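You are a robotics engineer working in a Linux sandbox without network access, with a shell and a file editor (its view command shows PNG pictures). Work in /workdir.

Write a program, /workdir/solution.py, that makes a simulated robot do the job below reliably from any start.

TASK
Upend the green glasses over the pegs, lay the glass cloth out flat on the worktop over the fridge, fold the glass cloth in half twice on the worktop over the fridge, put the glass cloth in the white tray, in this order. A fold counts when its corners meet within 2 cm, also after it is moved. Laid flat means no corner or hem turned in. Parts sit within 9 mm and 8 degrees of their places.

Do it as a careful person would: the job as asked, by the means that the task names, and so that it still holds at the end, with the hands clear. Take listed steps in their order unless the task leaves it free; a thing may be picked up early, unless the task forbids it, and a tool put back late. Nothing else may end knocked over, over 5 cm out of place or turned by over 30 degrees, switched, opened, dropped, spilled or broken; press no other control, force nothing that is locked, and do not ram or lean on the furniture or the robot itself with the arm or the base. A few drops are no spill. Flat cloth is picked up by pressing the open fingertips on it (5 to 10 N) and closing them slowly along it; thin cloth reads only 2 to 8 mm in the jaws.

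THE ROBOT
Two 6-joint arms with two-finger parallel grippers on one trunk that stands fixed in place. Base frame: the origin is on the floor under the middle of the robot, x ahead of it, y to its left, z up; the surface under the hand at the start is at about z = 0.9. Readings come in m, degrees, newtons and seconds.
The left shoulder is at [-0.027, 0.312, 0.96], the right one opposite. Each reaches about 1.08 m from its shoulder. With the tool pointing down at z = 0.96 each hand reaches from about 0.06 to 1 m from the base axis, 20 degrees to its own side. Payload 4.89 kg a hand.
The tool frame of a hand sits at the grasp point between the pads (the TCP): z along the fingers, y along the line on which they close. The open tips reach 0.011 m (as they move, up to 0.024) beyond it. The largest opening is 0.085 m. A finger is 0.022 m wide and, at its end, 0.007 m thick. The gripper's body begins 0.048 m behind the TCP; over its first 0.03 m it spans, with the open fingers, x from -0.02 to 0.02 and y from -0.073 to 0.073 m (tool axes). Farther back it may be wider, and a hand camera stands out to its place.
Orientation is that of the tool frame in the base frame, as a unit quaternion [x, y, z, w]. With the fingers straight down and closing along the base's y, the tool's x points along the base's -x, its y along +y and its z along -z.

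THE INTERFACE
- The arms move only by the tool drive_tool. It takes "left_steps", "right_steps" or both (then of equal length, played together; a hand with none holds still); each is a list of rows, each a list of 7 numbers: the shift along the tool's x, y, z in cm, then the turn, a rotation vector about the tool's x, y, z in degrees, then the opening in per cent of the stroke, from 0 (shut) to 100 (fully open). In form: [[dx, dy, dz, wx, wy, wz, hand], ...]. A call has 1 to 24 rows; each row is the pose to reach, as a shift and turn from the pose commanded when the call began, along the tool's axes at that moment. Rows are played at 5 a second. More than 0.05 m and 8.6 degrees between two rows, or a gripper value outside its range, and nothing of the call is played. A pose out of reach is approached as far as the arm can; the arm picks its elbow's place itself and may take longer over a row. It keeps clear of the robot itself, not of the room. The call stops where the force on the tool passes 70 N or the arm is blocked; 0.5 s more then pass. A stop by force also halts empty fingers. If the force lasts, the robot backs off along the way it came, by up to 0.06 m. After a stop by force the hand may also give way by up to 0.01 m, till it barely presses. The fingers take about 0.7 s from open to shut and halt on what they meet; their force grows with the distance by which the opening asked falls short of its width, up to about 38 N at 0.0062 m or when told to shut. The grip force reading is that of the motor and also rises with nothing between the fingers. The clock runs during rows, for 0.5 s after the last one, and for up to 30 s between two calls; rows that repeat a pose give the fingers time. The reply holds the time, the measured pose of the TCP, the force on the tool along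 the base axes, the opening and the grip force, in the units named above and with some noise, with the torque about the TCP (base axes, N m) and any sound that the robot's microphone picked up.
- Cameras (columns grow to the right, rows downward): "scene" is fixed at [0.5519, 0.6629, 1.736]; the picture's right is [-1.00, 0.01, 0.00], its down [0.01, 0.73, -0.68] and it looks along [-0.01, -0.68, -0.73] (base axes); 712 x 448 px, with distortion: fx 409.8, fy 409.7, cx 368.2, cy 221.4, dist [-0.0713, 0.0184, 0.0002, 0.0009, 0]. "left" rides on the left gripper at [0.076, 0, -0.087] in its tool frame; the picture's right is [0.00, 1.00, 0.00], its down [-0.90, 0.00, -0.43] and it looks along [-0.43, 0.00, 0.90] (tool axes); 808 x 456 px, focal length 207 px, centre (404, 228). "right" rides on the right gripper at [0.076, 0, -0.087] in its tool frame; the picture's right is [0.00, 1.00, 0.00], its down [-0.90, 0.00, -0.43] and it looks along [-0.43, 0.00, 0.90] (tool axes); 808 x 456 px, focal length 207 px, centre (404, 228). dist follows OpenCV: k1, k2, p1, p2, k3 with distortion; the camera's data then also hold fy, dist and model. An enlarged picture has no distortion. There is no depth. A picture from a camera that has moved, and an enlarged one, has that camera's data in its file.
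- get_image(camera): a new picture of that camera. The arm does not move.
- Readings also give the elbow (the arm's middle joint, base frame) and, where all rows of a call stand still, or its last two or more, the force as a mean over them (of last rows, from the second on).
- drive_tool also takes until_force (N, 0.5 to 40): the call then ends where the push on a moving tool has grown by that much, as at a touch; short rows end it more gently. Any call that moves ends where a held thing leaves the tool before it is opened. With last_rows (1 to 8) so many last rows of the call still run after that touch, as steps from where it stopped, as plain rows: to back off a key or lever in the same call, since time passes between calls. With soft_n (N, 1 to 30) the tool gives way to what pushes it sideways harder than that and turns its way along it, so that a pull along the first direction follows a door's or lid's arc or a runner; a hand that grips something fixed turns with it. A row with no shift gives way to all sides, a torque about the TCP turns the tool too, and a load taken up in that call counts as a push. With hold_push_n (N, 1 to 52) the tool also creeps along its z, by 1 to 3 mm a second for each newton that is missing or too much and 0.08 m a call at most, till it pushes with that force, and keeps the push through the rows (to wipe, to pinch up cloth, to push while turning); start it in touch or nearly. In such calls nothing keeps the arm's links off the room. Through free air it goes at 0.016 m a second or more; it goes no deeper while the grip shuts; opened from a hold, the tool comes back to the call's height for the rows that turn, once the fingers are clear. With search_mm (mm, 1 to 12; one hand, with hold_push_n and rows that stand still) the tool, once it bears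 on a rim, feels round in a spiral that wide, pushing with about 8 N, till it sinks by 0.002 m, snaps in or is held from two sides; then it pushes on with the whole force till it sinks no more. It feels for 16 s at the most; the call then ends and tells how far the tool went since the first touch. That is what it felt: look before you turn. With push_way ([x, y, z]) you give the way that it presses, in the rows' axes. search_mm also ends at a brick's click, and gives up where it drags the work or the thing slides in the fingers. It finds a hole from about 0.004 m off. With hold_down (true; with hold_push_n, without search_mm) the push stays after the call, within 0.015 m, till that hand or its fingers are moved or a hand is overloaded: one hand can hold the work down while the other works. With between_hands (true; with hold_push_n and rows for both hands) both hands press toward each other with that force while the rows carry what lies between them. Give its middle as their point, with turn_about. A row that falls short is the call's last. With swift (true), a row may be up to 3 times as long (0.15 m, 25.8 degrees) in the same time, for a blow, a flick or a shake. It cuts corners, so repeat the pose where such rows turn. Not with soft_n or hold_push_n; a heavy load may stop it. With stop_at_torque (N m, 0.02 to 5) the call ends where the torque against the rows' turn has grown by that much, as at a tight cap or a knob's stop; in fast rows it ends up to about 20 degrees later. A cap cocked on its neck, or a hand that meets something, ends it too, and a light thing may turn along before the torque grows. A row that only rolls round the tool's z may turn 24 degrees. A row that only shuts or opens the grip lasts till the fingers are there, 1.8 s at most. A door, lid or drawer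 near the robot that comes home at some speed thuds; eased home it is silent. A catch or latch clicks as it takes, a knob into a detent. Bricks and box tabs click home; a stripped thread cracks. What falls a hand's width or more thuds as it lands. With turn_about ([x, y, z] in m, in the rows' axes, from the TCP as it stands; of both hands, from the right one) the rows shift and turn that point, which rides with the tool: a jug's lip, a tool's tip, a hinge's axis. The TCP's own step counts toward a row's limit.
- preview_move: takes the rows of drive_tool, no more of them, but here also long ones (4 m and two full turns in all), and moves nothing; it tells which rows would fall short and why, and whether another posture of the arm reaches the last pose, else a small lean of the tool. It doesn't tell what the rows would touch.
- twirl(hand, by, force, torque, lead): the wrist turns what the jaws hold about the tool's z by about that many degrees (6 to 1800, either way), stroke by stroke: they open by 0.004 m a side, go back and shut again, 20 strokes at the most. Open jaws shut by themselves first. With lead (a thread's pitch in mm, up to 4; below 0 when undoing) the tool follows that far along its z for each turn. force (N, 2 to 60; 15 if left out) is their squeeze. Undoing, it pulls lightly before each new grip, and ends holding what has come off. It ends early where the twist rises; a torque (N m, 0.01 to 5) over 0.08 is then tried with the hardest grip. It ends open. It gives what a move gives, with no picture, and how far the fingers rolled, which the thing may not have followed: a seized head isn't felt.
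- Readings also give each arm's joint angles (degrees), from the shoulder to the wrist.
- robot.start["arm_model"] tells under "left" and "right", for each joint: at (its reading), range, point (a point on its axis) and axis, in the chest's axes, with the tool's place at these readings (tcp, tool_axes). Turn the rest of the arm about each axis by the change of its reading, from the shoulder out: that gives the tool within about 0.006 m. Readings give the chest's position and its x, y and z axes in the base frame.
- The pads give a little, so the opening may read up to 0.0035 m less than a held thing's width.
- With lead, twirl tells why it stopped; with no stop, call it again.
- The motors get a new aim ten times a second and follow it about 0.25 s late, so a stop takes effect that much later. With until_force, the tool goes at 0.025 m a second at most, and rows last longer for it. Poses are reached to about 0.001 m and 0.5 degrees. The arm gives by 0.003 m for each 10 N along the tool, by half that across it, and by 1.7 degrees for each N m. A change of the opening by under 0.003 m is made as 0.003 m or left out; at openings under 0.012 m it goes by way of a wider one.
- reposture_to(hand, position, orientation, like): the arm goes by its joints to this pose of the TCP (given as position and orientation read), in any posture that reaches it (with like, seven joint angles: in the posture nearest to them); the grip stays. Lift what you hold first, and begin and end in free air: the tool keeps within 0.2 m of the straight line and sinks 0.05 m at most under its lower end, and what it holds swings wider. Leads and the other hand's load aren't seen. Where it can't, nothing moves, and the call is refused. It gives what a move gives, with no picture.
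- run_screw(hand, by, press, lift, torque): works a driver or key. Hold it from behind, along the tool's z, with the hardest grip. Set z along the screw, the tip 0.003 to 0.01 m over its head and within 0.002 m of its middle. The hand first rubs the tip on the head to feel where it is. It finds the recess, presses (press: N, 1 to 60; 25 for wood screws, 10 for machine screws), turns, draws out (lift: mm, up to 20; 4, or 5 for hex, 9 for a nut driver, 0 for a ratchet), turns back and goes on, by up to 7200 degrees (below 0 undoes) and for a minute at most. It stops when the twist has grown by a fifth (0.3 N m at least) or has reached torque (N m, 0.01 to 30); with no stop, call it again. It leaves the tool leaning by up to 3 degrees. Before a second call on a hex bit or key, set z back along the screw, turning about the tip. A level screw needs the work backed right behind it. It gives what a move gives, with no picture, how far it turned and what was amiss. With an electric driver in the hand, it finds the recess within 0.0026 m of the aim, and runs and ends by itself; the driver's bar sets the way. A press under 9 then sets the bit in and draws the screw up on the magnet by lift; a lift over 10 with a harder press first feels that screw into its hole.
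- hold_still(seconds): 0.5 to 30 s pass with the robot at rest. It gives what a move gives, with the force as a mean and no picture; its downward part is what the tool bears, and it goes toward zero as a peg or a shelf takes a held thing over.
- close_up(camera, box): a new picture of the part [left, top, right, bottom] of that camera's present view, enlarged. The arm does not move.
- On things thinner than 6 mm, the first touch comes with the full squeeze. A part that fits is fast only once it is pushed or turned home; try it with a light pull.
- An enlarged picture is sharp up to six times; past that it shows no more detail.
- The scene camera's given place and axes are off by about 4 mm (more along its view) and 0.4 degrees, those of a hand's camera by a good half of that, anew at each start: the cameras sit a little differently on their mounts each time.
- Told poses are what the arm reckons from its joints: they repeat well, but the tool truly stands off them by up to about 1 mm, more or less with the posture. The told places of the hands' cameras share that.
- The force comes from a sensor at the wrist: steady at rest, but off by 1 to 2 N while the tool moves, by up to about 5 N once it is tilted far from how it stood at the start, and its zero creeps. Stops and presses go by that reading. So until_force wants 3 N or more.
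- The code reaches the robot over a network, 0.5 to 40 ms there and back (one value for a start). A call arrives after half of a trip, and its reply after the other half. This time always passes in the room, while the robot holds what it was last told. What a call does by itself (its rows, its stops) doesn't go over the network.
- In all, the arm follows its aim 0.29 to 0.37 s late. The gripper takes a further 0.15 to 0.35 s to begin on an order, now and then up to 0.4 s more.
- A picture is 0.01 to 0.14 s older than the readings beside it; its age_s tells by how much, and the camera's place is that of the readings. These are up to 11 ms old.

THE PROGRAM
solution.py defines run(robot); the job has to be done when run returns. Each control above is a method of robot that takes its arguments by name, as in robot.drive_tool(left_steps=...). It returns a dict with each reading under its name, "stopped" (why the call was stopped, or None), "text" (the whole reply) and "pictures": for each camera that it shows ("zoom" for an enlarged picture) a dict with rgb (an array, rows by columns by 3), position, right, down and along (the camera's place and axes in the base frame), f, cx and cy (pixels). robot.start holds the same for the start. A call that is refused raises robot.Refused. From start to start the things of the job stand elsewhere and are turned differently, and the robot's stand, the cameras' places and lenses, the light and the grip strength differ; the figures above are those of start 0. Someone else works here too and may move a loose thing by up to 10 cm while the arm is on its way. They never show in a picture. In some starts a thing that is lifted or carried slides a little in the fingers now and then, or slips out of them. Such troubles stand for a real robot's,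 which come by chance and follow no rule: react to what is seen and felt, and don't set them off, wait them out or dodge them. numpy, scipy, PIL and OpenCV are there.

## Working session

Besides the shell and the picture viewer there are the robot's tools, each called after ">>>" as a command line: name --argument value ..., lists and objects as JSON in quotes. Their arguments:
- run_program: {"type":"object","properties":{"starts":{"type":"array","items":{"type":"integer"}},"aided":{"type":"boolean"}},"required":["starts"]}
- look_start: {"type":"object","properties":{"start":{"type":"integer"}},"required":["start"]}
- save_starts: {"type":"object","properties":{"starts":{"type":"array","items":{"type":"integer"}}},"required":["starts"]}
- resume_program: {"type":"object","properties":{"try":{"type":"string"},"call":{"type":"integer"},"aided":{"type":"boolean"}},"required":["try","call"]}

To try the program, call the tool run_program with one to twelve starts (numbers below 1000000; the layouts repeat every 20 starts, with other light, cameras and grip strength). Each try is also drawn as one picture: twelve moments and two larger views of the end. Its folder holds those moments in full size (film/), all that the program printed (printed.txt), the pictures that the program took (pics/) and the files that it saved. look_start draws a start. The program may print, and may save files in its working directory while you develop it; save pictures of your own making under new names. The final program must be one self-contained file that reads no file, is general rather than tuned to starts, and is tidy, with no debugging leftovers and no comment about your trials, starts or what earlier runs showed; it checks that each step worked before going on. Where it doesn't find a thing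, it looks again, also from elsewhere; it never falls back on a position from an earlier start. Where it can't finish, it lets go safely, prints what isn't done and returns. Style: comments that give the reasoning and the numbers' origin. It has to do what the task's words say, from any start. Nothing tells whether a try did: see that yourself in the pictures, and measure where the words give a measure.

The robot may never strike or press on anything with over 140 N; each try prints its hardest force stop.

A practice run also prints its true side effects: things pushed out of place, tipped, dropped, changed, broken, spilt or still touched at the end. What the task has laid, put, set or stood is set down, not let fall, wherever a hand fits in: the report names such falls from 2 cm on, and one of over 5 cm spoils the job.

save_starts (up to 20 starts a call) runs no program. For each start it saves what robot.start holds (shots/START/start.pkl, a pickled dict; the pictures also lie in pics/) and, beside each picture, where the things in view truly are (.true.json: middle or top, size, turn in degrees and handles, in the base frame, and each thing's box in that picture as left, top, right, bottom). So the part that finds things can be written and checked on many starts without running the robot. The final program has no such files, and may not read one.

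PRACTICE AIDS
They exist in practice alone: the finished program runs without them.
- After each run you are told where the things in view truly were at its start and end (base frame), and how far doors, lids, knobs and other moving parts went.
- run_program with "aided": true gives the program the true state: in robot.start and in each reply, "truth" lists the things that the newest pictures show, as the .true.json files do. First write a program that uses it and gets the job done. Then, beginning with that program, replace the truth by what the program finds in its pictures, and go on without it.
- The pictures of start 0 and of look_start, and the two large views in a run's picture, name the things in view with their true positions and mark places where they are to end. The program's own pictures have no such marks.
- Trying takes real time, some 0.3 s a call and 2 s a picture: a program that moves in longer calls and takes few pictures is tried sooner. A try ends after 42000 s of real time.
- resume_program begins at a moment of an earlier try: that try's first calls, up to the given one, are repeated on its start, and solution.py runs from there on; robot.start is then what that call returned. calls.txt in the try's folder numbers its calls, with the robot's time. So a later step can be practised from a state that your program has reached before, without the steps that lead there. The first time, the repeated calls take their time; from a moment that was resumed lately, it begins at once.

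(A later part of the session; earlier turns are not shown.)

```bash
cd /workdir && ls && wc -l src/*.py && ls runs | tail -20
```

```text
__pycache__
ed.py
exp
final.sh
final_062.py
final_072.py
gl.py
lg.sh
lint.py
m.sh
mk.sh
mont.py
pics
runs
sh.sh
shots
show.sh
solution.py
src
src_037
src_041
src_045
src_050
src_051
src_053
src_054
src_055
src_056
src_057
src_060
src_061
src_062
src_072
start0
t_a.py
t_c.py
t_c1.py
t_c2.py
t_c3.py
t_c4.py
t_c5.py
t_c6.py
t_c7.py
t_c8.py
t_c9.py
t_ca.py
t_cb.py
t_cc.py
t_cd.py
t_ce.py
t_cf.py
t_cg.py
t_ch.py
t_ci.py
t_cj.py
t_ck.py
t_cl.py
t_cm.py
t_cn.py
t_corner.py
t_cp.py
t_dr.py
t_dry.py
t_dry2.py
t_dry3.py
t_dry4.py
t_dry5.py
t_el.py
t_f.py
t_f2.py
t_free.py
t_fz.py
t_fz2.py
t_g.py
t_g2.py
t_gl.py
t_gm.py
t_hand.py
t_ik.py
t_ik2.py
t_j.py
t_j2.py
t_j3.py
t_j4.py
t_j5.py
t_j6.py
t_j7.py
t_j8.py
t_j9.py
t_k.py
t_k2.py
t_k3.py
t_k4.py
t_k5.py
t_l.py
t_l1.py
t_m.py
t_o.py
t_p2.py
t_pair.py
t_pics.py
t_plan.py
t_r.py
t_r2.py
t_s.py
t_sh.py
t_sl.py
t_sp.py
t_tab.py
t_tip.py
t_tray.py
t_tw.py
t_two.py
t_v.py
t_w.py
t_w2.py
t_w3.py
t_w4.py
t_w5.py
t_w6.py
t_w7.py
t_x1.py
t_x2.py
t_x3.py
t_x4.py
t_x5.py
t_x6.py
t_y1.py
t_y2.py
t_y3.py
t_y4.py
t_y5.py
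t_y6.py
t_y7.py
t_z1.py
t_z2.py
t_z3.py
t_z4.py
t_z5.py
t_z6.py
t_z7.py
t_z8.py
tools.py
v
   364 src/a_core.py
    79 src/b_room.py
   455 src/c_sight.py
   288 src/d_glass.py
   738 src/e_cloth.py
    22 src/f_run.py
  1946 total
064_start147
065_start146
066_start146
067_start147
068_start147
069_start147
070_start147
071_start146
072_start148
072_start149
072_start150
072_start151
072_start152
072_start153
072_start154
072_start155
072_start156
072_start157
072_start158
072_start159
```

```bash
cd /workdir && cat src/a_core.py src/b_room.py
```

```text
"""Upend the glasses over the pegs; lay the cloth flat, fold it twice and put it in the tray.

Everything is found in the hand cameras' pictures. Lengths are in metres, angles in degrees, places in the base frame.
"""
import contextlib
import functools
import itertools
import math

import cv2
import numpy as np
from scipy import ndimage, optimize
from scipy.spatial.transform import Rotation

SIDES = ("left", "right")
X, Y, Z = np.eye(3)
STROKE = 0.085
RING = np.array([(math.cos(a), math.sin(a)) for a in np.radians(np.arange(0, 360, 10))])


class Trouble(Exception):
    """A step that did not work."""


def unit(v):
    v = np.asarray(v, float)
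    return v / (np.linalg.norm(v) + 1e-12)


def norm(v):
    return float(np.linalg.norm(v))


def at(xy, z):
    return np.array([xy[0], xy[1], z], float)


def heading(degrees):
    return np.array([math.cos(math.radians(degrees)), math.sin(math.radians(degrees)), 0.0])


def bearing(v):
    return math.degrees(math.atan2(v[1], v[0]))


def wrapped(degrees):
    return (degrees + 180) % 360 - 180


def spin(axis, degrees):
    return Rotation.from_rotvec(unit(axis) * math.radians(degrees)).as_matrix()


def down(yaw=0.0, lean=0.0):
    """Tool axes with the fingers down, their tips leaning by `lean` toward the heading `yaw`.

    The jaws close level and across that heading; the camera is on the side away from it.
    """
    return spin(Z, yaw) @ spin(Y, -lean) @ np.diag([-1.0, 1.0, -1.0])


def turned(R, v):
    return np.einsum("...ij,...j->...i", R, v)


class Pose:
    """A place p and axes R (columns x, y, z), or a stack of them."""

    def __init__(self, p, R):
        self.p, self.R = np.array(p, float), np.array(R, float)

    def __matmul__(self, other):
        return Pose(self.p + turned(self.R, other.p), self.R @ other.R)

    def __getitem__(self, index):
        return Pose(self.p[index], self.R[index])

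    def shifted(self, by):
        return Pose(self.p + by, self.R)

    def back(self, by):
        return Pose(self.p - by * self.R[..., 2], self.R)

    def turn_to(self, other):
        return Rotation.from_matrix(np.swapaxes(self.R, -1, -2) @ other.R).as_rotvec()

    def toward(self, other, share):
        turn = Rotation.from_rotvec(self.turn_to(other) * share).as_matrix()
        return Pose(self.p + share * (other.p - self.p), self.R @ turn)


def stack(poses):
    return Pose([pose.p for pose in poses], [pose.R for pose in poses])


def tip(opening):
    """How far the fingertips reach beyond the TCP: they swing on 57 mm links, 11 mm open, 24 mm shut."""
    return math.sqrt(0.057 ** 2 - (opening / 2 - 0.0055) ** 2) - 0.0324


def fingertips_at(place, R, opening=0.0):
    """The pose of the TCP that puts the middle between the fingertips there."""
    return Pose(place - tip(opening) * R[:, 2], R)


def hand_balls(opening):
    """Balls (x, y, z, radius; tool axes) that cover a hand, after its outline in the other hand's camera."""
    end, half = tip(opening), opening / 2
    balls = [(0, 0, z, 0.042) for z in (-0.125, -0.16, -0.2, -0.24, -0.27)]          # body and wrist
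    balls += [(0.083, 0, -0.1, 0.022), (0.055, 0, -0.113, 0.012)]                     # camera on its stalk
    for s in (-1, 1):
        balls += [(x, s * (half + 0.0065), end - z, 0.0075) for x in (-0.0045, 0.0045)
                  for z in (0.006, 0.016, 0.026, 0.036)]                              # finger
        balls += [(x, s * (half + 0.003), end - 0.046, 0.01) for x in (-0.01, 0.01)]  # inner link
        knuckle, root = np.array([0, s * (half + 0.02), end - 0.05]), np.array([0, s * 0.06, end - 0.093])
        balls += [(*(knuckle + t * (root - knuckle)), 0.014) for t in (0, 0.33, 0.67, 1)]
        balls += [(0, s * 0.015, -0.068, 0.024), (0, s * 0.02, -0.09, 0.025)]         # palm
        balls += [(-0.043, s * 0.006, -0.097, 0.019)]                                 # box at the back
    return np.array(balls)


class Arm:
    """Kinematics of one arm, from the model that the robot tells; all of it works on stacks."""

    def __init__(self, model, chest):
        self.used = [i for i, axis in enumerate(model["axis"]) if norm(axis) > 0.5]
        self.zero = np.radians(model["at"])[self.used]
        self.limits = np.radians(model["range"])[self.used]
        self.axes = np.array([unit(chest.R @ model["axis"][i]) for i in self.used])
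        self.points = np.array([chest.p + chest.R @ model["point"][i] for i in self.used])
        tool_axes = Rotation.from_matrix(np.array(model["tool_axes"]).T).as_matrix()
        self.tool = chest @ Pose(model["tcp"], tool_axes)

    def forward(self, q):
        """The tool's pose, and each joint's point and axis, at the joint angles q (n by 6)."""
        link = Pose(np.zeros((len(q), 3)), np.tile(np.eye(3), (len(q), 1, 1)))
        points, axes = [], []
        for point, axis, angle in zip(self.points, self.axes, (q - self.zero).T):
            points.append(link.p + link.R @ point)
            axes.append(link.R @ axis)
            R = link.R @ Rotation.from_rotvec(angle[:, None] * axis).as_matrix()
            link = Pose(points[-1] - R @ point, R)
        return link @ self.tool, np.stack(points, 1), np.stack(axes, 1)

    def solve(self, pose, q):
        """Joint angles for the poses, by Newton's method from the nearby angles q, and which are sound.

        Sound means reached, 8 degrees inside the joints' ranges, and 15 degrees off the straight
        elbow and the straight wrist, where the arm would have to whip round.
        """
        for _ in range(12):
            tool, points, axes = self.forward(q)
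            error = np.c_[pose.p - tool.p, turned(tool.R, tool.turn_to(pose))]
            reached = np.abs(error).max(1) < 5e-4
            if reached.all():
                break
            Jt = np.concatenate([np.cross(axes, tool.p[:, None] - points), axes], 2)
            step = turned(Jt, np.linalg.solve(np.swapaxes(Jt, 1, 2) @ Jt + 1e-5 * np.eye(6), error[..., None])[..., 0])
            q = q + step * np.minimum(1.0, 0.4 / (np.abs(step).max(1, keepdims=True) + 1e-9))
        inside = np.minimum(q - self.limits[:, 0], self.limits[:, 1] - q).min(1) > math.radians(8)
        bent = (q[:, 2] > math.radians(15)) & (np.abs(np.sin(q[:, 4])) > math.sin(math.radians(15)))
        return q, reached & inside & bent

    def balls(self, q, opening):
        """Middles (n by m by 3) and radii of balls that cover the hand, the wrist and the forearm."""
        tool, points, _ = self.forward(q)
        hand = hand_balls(opening)
        elbow, wrist, side_wrist = points[:, 2], points[:, 3], points[:, 4]
        arm = [elbow + t * (wrist - elbow) for t in (0, 0.33, 0.67, 1)] + [(wrist + side_wrist) / 2, side_wrist]
        middles = tool.p[:, None] + np.einsum("nij,mj->nmi", tool.R, hand[:, :3])
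        return np.concatenate([middles, np.stack(arm, 1)], 1), np.r_[hand[:, 3], 0.075, 0.05, 0.05, 0.06, 0.055, 0.06]

    def trace(self, legs, q, opening, steps=6):
        """Follow straight legs from the angles q: whether each way is sound, its end angles and its balls."""
        count = len(legs[-1].p)
        q = np.tile(q, (count, 1)) if q.ndim == 1 else q
        here, sound, swept = self.forward(q)[0], np.ones(count, bool), []
        for goal in legs:
            for share in np.arange(1, steps + 1) / steps:
                q, good = self.solve(here.toward(goal, share), q)
                sound &= good
                swept.append(self.balls(q, opening))
            here = goal
        return sound, q, (np.concatenate([m for m, _ in swept], 1), np.concatenate([r for _, r in swept]))


class Picture:
    """A picture with its camera, which takes places in the room to pixels."""

    def __init__(self, data):
        self.rgb = np.ascontiguousarray(data["rgb"])
        self.p = np.array(data["position"], float)
        self.R = np.array([unit(data[k]) for k in ("right", "down", "along")]).T
        self.K = np.array([[data["f"], 0, data["cx"]], [0, data.get("fy", data["f"]), data["cy"]], [0, 0, 1.0]])
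        self.dist = np.array(data.get("dist", np.zeros(5)), float)
        self.hidden = np.zeros(self.rgb.shape[:2], bool)

    def tones(self):
        """Brightness, yellowness and redness as logarithms, so that shadows leave the last two alone."""
        red, green, blue = np.log(cv2.GaussianBlur(self.rgb.astype(np.float32), (0, 0), 0.8) + 4).transpose(2, 0, 1)
        return green, green - blue, red - green

    def hide(self, middles, radii):
        """Mark what lies behind these balls."""
        mask = self.hidden.astype(np.uint8)
        for middle, radius in zip(middles, radii):
            ray = middle - self.p
            side = unit(np.cross(ray, self.R[:, 0]))
            rim = middle + radius * (RING[:, :1] * side + RING[:, 1:] * unit(np.cross(ray, side)))
            if ((rim - self.p) @ self.R[:, 2]).min() > 0.005:
                cv2.fillConvexPoly(mask, np.round(self.pixels(rim)).astype(np.int32), 1)
        self.hidden = mask > 0

    def pixels(self, points):
        c = (np.asarray(points, float) - self.p) @ self.R
        depth = np.maximum(c[..., 2], 1e-3)
        x, y = c[..., 0] / depth, c[..., 1] / depth
        if self.dist.any():
            k1, k2, p1, p2, k3 = self.dist[:5]
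            r2 = np.minimum(x * x + y * y, 2.0)
            k = 1 + r2 * (k1 + r2 * (k2 + r2 * k3))
            x, y = x * k + 2 * p1 * x * y + p2 * (r2 + 2 * x * x), y * k + p1 * (r2 + 2 * y * y) + 2 * p2 * x * y
        return np.stack([x * self.K[0, 0] + self.K[0, 2], y * self.K[1, 1] + self.K[1, 2]], -1)

    def sample(self, image, xy, z):
        """A picture-sized image at a raster of places on the level z; NaN where they are not seen."""
        pixels = self.pixels(np.concatenate([xy, np.full(xy.shape[:2] + (1,), z)], -1)).astype(np.float32)
        image = np.where(self.hidden, np.nan, image).astype(np.float32)
        return cv2.remap(image, pixels[..., 0], pixels[..., 1], cv2.INTER_LINEAR, borderValue=np.nan)


class Body:
    """The robot's controls in terms of poses in the base frame."""

    def __init__(self, robot):
        self.robot = robot
        self.last = robot.start
        chest = Pose(robot.start["chest position"], np.array(robot.start["chest axes"]).T)
        self.arms = {s: Arm(robot.start["arm_model"][s], chest) for s in SIDES}
        self.aim = {s: self.pose(s) for s in SIDES}
        self.opening = {s: min(STROKE, self.width(s)) for s in SIDES}

    def pose(self, side):
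        return Pose(self.last[side + "_position"], Rotation.from_quat(self.last[side + "_orientation"]).as_matrix())

    def fingertips(self, side):
        return self.pose(side).back(-tip(min(STROKE, self.width(side)))).p

    def joints(self, side):
        return np.radians(self.last[side + "_joint angles"])[self.arms[side].used]

    def width(self, side):
        return self.last[side + "_width"]

    def force(self, side):
        return np.array(self.last[side + "_contact_force"])

    def note(self, reply):
        self.last = {**self.last, **reply}
        return reply

    def rows(self, side, track):
        origin = self.aim[side]
        return [[*map(float, 100 * origin.R.T @ (pose.p - origin.p)), *map(float, np.degrees(origin.turn_to(pose))),
                 float(np.clip(100 * opening / STROKE, 0, 100))] for pose, opening in track]

    def play(self, tracks, **options):
        """Play rows of (pose, opening) for one or both hands; tells why it stopped, or None."""
        count = max(len(t) for t in tracks.values())
        for first in range(0, count, 24):
            rows, ends = {}, {}
            for side, track in tracks.items():
                part = [track[min(i, len(track) - 1)] for i in range(first, min(first + 24, count))]
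                rows[side + "_steps"], ends[side] = self.rows(side, part), part[-1]
            try:
                stopped = self.note(self.robot.drive_tool(**rows, **options))["stopped"]
            except self.robot.Refused as refusal:
                return "refused: %s" % refusal
            for side, (pose, opening) in ends.items():
                now = self.pose(side)
                # A loaded arm gives by a few millimetres; more than this means that it fell short.
                short = norm(now.p - pose.p) > 0.012 or norm(now.turn_to(pose)) > math.radians(4)
                if short and not options:
                    stopped = stopped or "the %s hand fell short" % side
                self.opening[side] = opening
                self.aim[side] = now if stopped or options else pose
            if stopped:
                return stopped
        return None

    def tracks(self, ways, step=0.04, turn=7.5, settle=1):
        """Rows along straight legs through the given poses, the hands keeping pace leg by leg."""
        tracks = {s: [] for s in ways}
        here = {s: self.aim[s] for s in ways}
        for leg in range(max(len(w) for w in ways.values())):
            goal = {s: w[min(leg, len(w) - 1)] for s, w in ways.items()}
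            n = max(max(norm(goal[s].p - here[s].p) / step, math.degrees(norm(here[s].turn_to(goal[s]))) / turn)
                    for s in ways)
            n = max(1, math.ceil(n))
            for s in ways:
                tracks[s] += [(here[s].toward(goal[s], (i + 1) / n), self.opening[s]) for i in range(n)]
            here = goal
        return {s: t + t[-1:] * settle for s, t in tracks.items()}

    def go(self, step=0.04, turn=7.5, **ways):
        """A move that has to run to its end. It goes on if a hand drops something: the caller checks its hold."""
        tracks = self.tracks({s: w if isinstance(w, list) else [w] for s, w in ways.items()}, step, turn)
        for _ in range(3):
            stopped = self.play(tracks)
            if not stopped:
                return
            if "left the tool" not in stopped:
                break
            off = [[norm(pose.p - self.aim[s].p) + 0.3 * norm(pose.turn_to(self.aim[s])) for pose, _ in track]
                   for s, track in tracks.items()]
            tracks = {s: track[np.sum(off, 0).argmin():] for s, track in tracks.items()}
        raise Trouble(stopped)

    def in_reach(self, ways, opening):
        """The robot's own verdict on these ways; it also knows how near it lets its arms come to each other."""
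        rows = {side + "_steps": self.rows(side, [(pose, opening) for pose in way]) for side, way in ways.items()}
        try:
            return "every row is in reach" in self.robot.preview_move(**rows)["text"]
        except self.robot.Refused:
            return False

    def room(self, ways, opening, posts):
        """The least gap between the arms, and from them to the walls and posts, on these ways; -1 if out of reach."""
        count, swept = max(map(len, ways.values())), []
        for side in SIDES:
            way = ways.get(side, [self.aim[side]])
            legs = [stack([way[min(i, len(way) - 1)]]) for i in range(count)]
            sound, _, (middles, radii) = self.arms[side].trace(legs, self.joints(side), opening, steps=4)
            if not sound[0]:
                return -1.0
            swept.append((middles.reshape(4 * count, -1, 3), radii.reshape(4 * count, -1)))
        (left, left_radii), (right, right_radii) = swept
        apart = np.linalg.norm(left[:, :, None] - right[:, None], axis=-1)
        between = apart - left_radii[..., None] - right_radii[:, None]
        return min([between.min()] + [wall_gap(balls).min() for balls in swept]
                   + [post_gap(balls, np.array(post), post[2]).min() for balls in swept for post in posts])

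    def jaws(self, rows=3, **openings):
        return self.play({s: [(self.aim[s], w)] * rows for s, w in openings.items()})

    def look(self, side, box=None):
        """A picture from a hand's camera, enlarged if a box is given, with the hands masked out."""
        if box is None:
            data = self.note(self.robot.get_image(camera=side))["pictures"][side]
        else:
            data = self.note(self.robot.close_up(camera=side, box=[int(v) for v in box]))["pictures"]["zoom"]
        picture = Picture(data)
        for hand_side in SIDES:
            hand, balls = self.pose(hand_side), hand_balls(min(STROKE, self.width(hand_side)))
            picture.hide(hand.p + balls[:, :3] @ hand.R.T, balls[:, 3] + 0.006)
        return picture

    def look_at(self, side, xy):
        """A picture enlarged four times round a place on the worktop."""
        whole = self.look(side)
        half = np.array(whole.rgb.shape[1::-1]) / 8
        middle = np.clip(whole.pixels(at(xy, TABLE)), half, 7 * half)
        return self.look(side, [*(middle - half), *(middle + half)])
# The fixed kitchen, measured in the hand cameras' pictures.
TABLE = 0.9
FRONT_EDGE, BACK_WALL, SIDE_WALL = 0.298, 1.08, -0.60

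# The things' sizes, measured the same way.
GLASS_RADIUS, RIM_RADIUS, GLASS_HEIGHT = 0.024, 0.0232, 0.14
BOARD_TOP, PEG_TOP, TRAY_TOP = TABLE + 0.016, TABLE + 0.095, TABLE + 0.03
BOARD, TRAY = (0.36, 0.08, BOARD_TOP, TABLE), (0.265, 0.2, TRAY_TOP, TABLE + 0.007)
PEG_STEPS = 0.07 * np.arange(-2, 3)

# 17 mm below a glass's end the pads lie on it in full and the links above them still clear it.
GRIP_DEPTH = 0.017
# At this height a held glass clears the glasses on the pegs by 2 cm.
CARRY = BOARD_TOP + 2 * GLASS_HEIGHT - GRIP_DEPTH + 0.02
HUB = np.array([0.55, -0.15, CARRY])
TAKE_OPENING, LEAVE_OPENING = 0.074, 0.06


def wall_gap(balls):
    """For each way, the least gap between its balls and the two walls."""
    middles, radii = balls
    return (np.minimum(middles[..., 1] - SIDE_WALL, BACK_WALL - middles[..., 0]) - radii).min(-1)


def post_gap(balls, xy, top, radius=GLASS_RADIUS):
    """For each way, the least gap between its balls and an upright cylinder on the worktop."""
    middles, radii = balls
    aside = np.maximum(np.linalg.norm(middles[..., :2] - xy[:2], axis=-1) - radius, 0)
    return (np.hypot(aside, np.maximum(middles[..., 2] - top, 0)) - radii).min(-1)


LEANS = 0, 15, 25, 35, 43, 50


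class Approaches:
    """All the ways in which the right hand can come down on the top end of an upright glass."""

    def __init__(self, arm, hub_joints, xy, top, opening, leans):
        self.angles = np.array([(yaw, lean) for lean in leans for yaw in range(-150, 151, 10)], float)
        hubs = stack([Pose(HUB, down(0, lean)) for _, lean in self.angles])
        over = stack([Pose(at(xy, CARRY), down(*angles)) for angles in self.angles])
        on = over.shifted((top - GRIP_DEPTH - CARRY) * Z)
        sound, q, swept = arm.trace([hubs, over, on], hub_joints, opening, steps=3)
        self.balls = arm.balls(q, opening)
        self.room = np.where(sound, wall_gap(swept), -1.0)
        self.gaps = {}

    def best(self, posts):
        """(merit, gap, yaw, lean) of the best way among the posts (x, y, top)."""
        for post in posts:
            if post not in self.gaps:
                self.gaps[post] = post_gap(self.balls, np.array(post), post[2])
        gap = np.min([self.room] + [self.gaps[post] for post in posts], axis=0)
        # A gap of 3 cm is ample; among ample ways the least twisted one wins.
        merit = -np.exp(-np.clip(gap, -0.1, 0.03) / 0.008) - np.abs(self.angles) @ [2e-4, 4e-4]
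        i = int(np.argmax(merit))
        return merit[i], gap[i], *self.angles[i]


def plan_order(takes, puts, standing, pegs, others):
    """Which glass to take next and which peg to put it on, so that all later steps keep room too.

    takes and puts hold the Approaches for the posts in standing and pegs; others are there throughout.
    """
    @functools.cache
    def search(glasses, free):
        if not glasses or not free:
            return 0.0, None
        filled = [pegs[j] for j in range(len(pegs)) if j not in free] + others
        options = []
        for i in glasses:
            posts = [standing[k] for k in glasses - {i}] + filled
            take = takes[i].best(posts)[0]
            options += [(take + puts[j].best(posts)[0] + search(glasses - {i}, free - {j})[0], (i, j)) for j in free]
        return max(options)

    return search(frozenset(range(len(standing))), frozenset(range(len(pegs))))[1]
```

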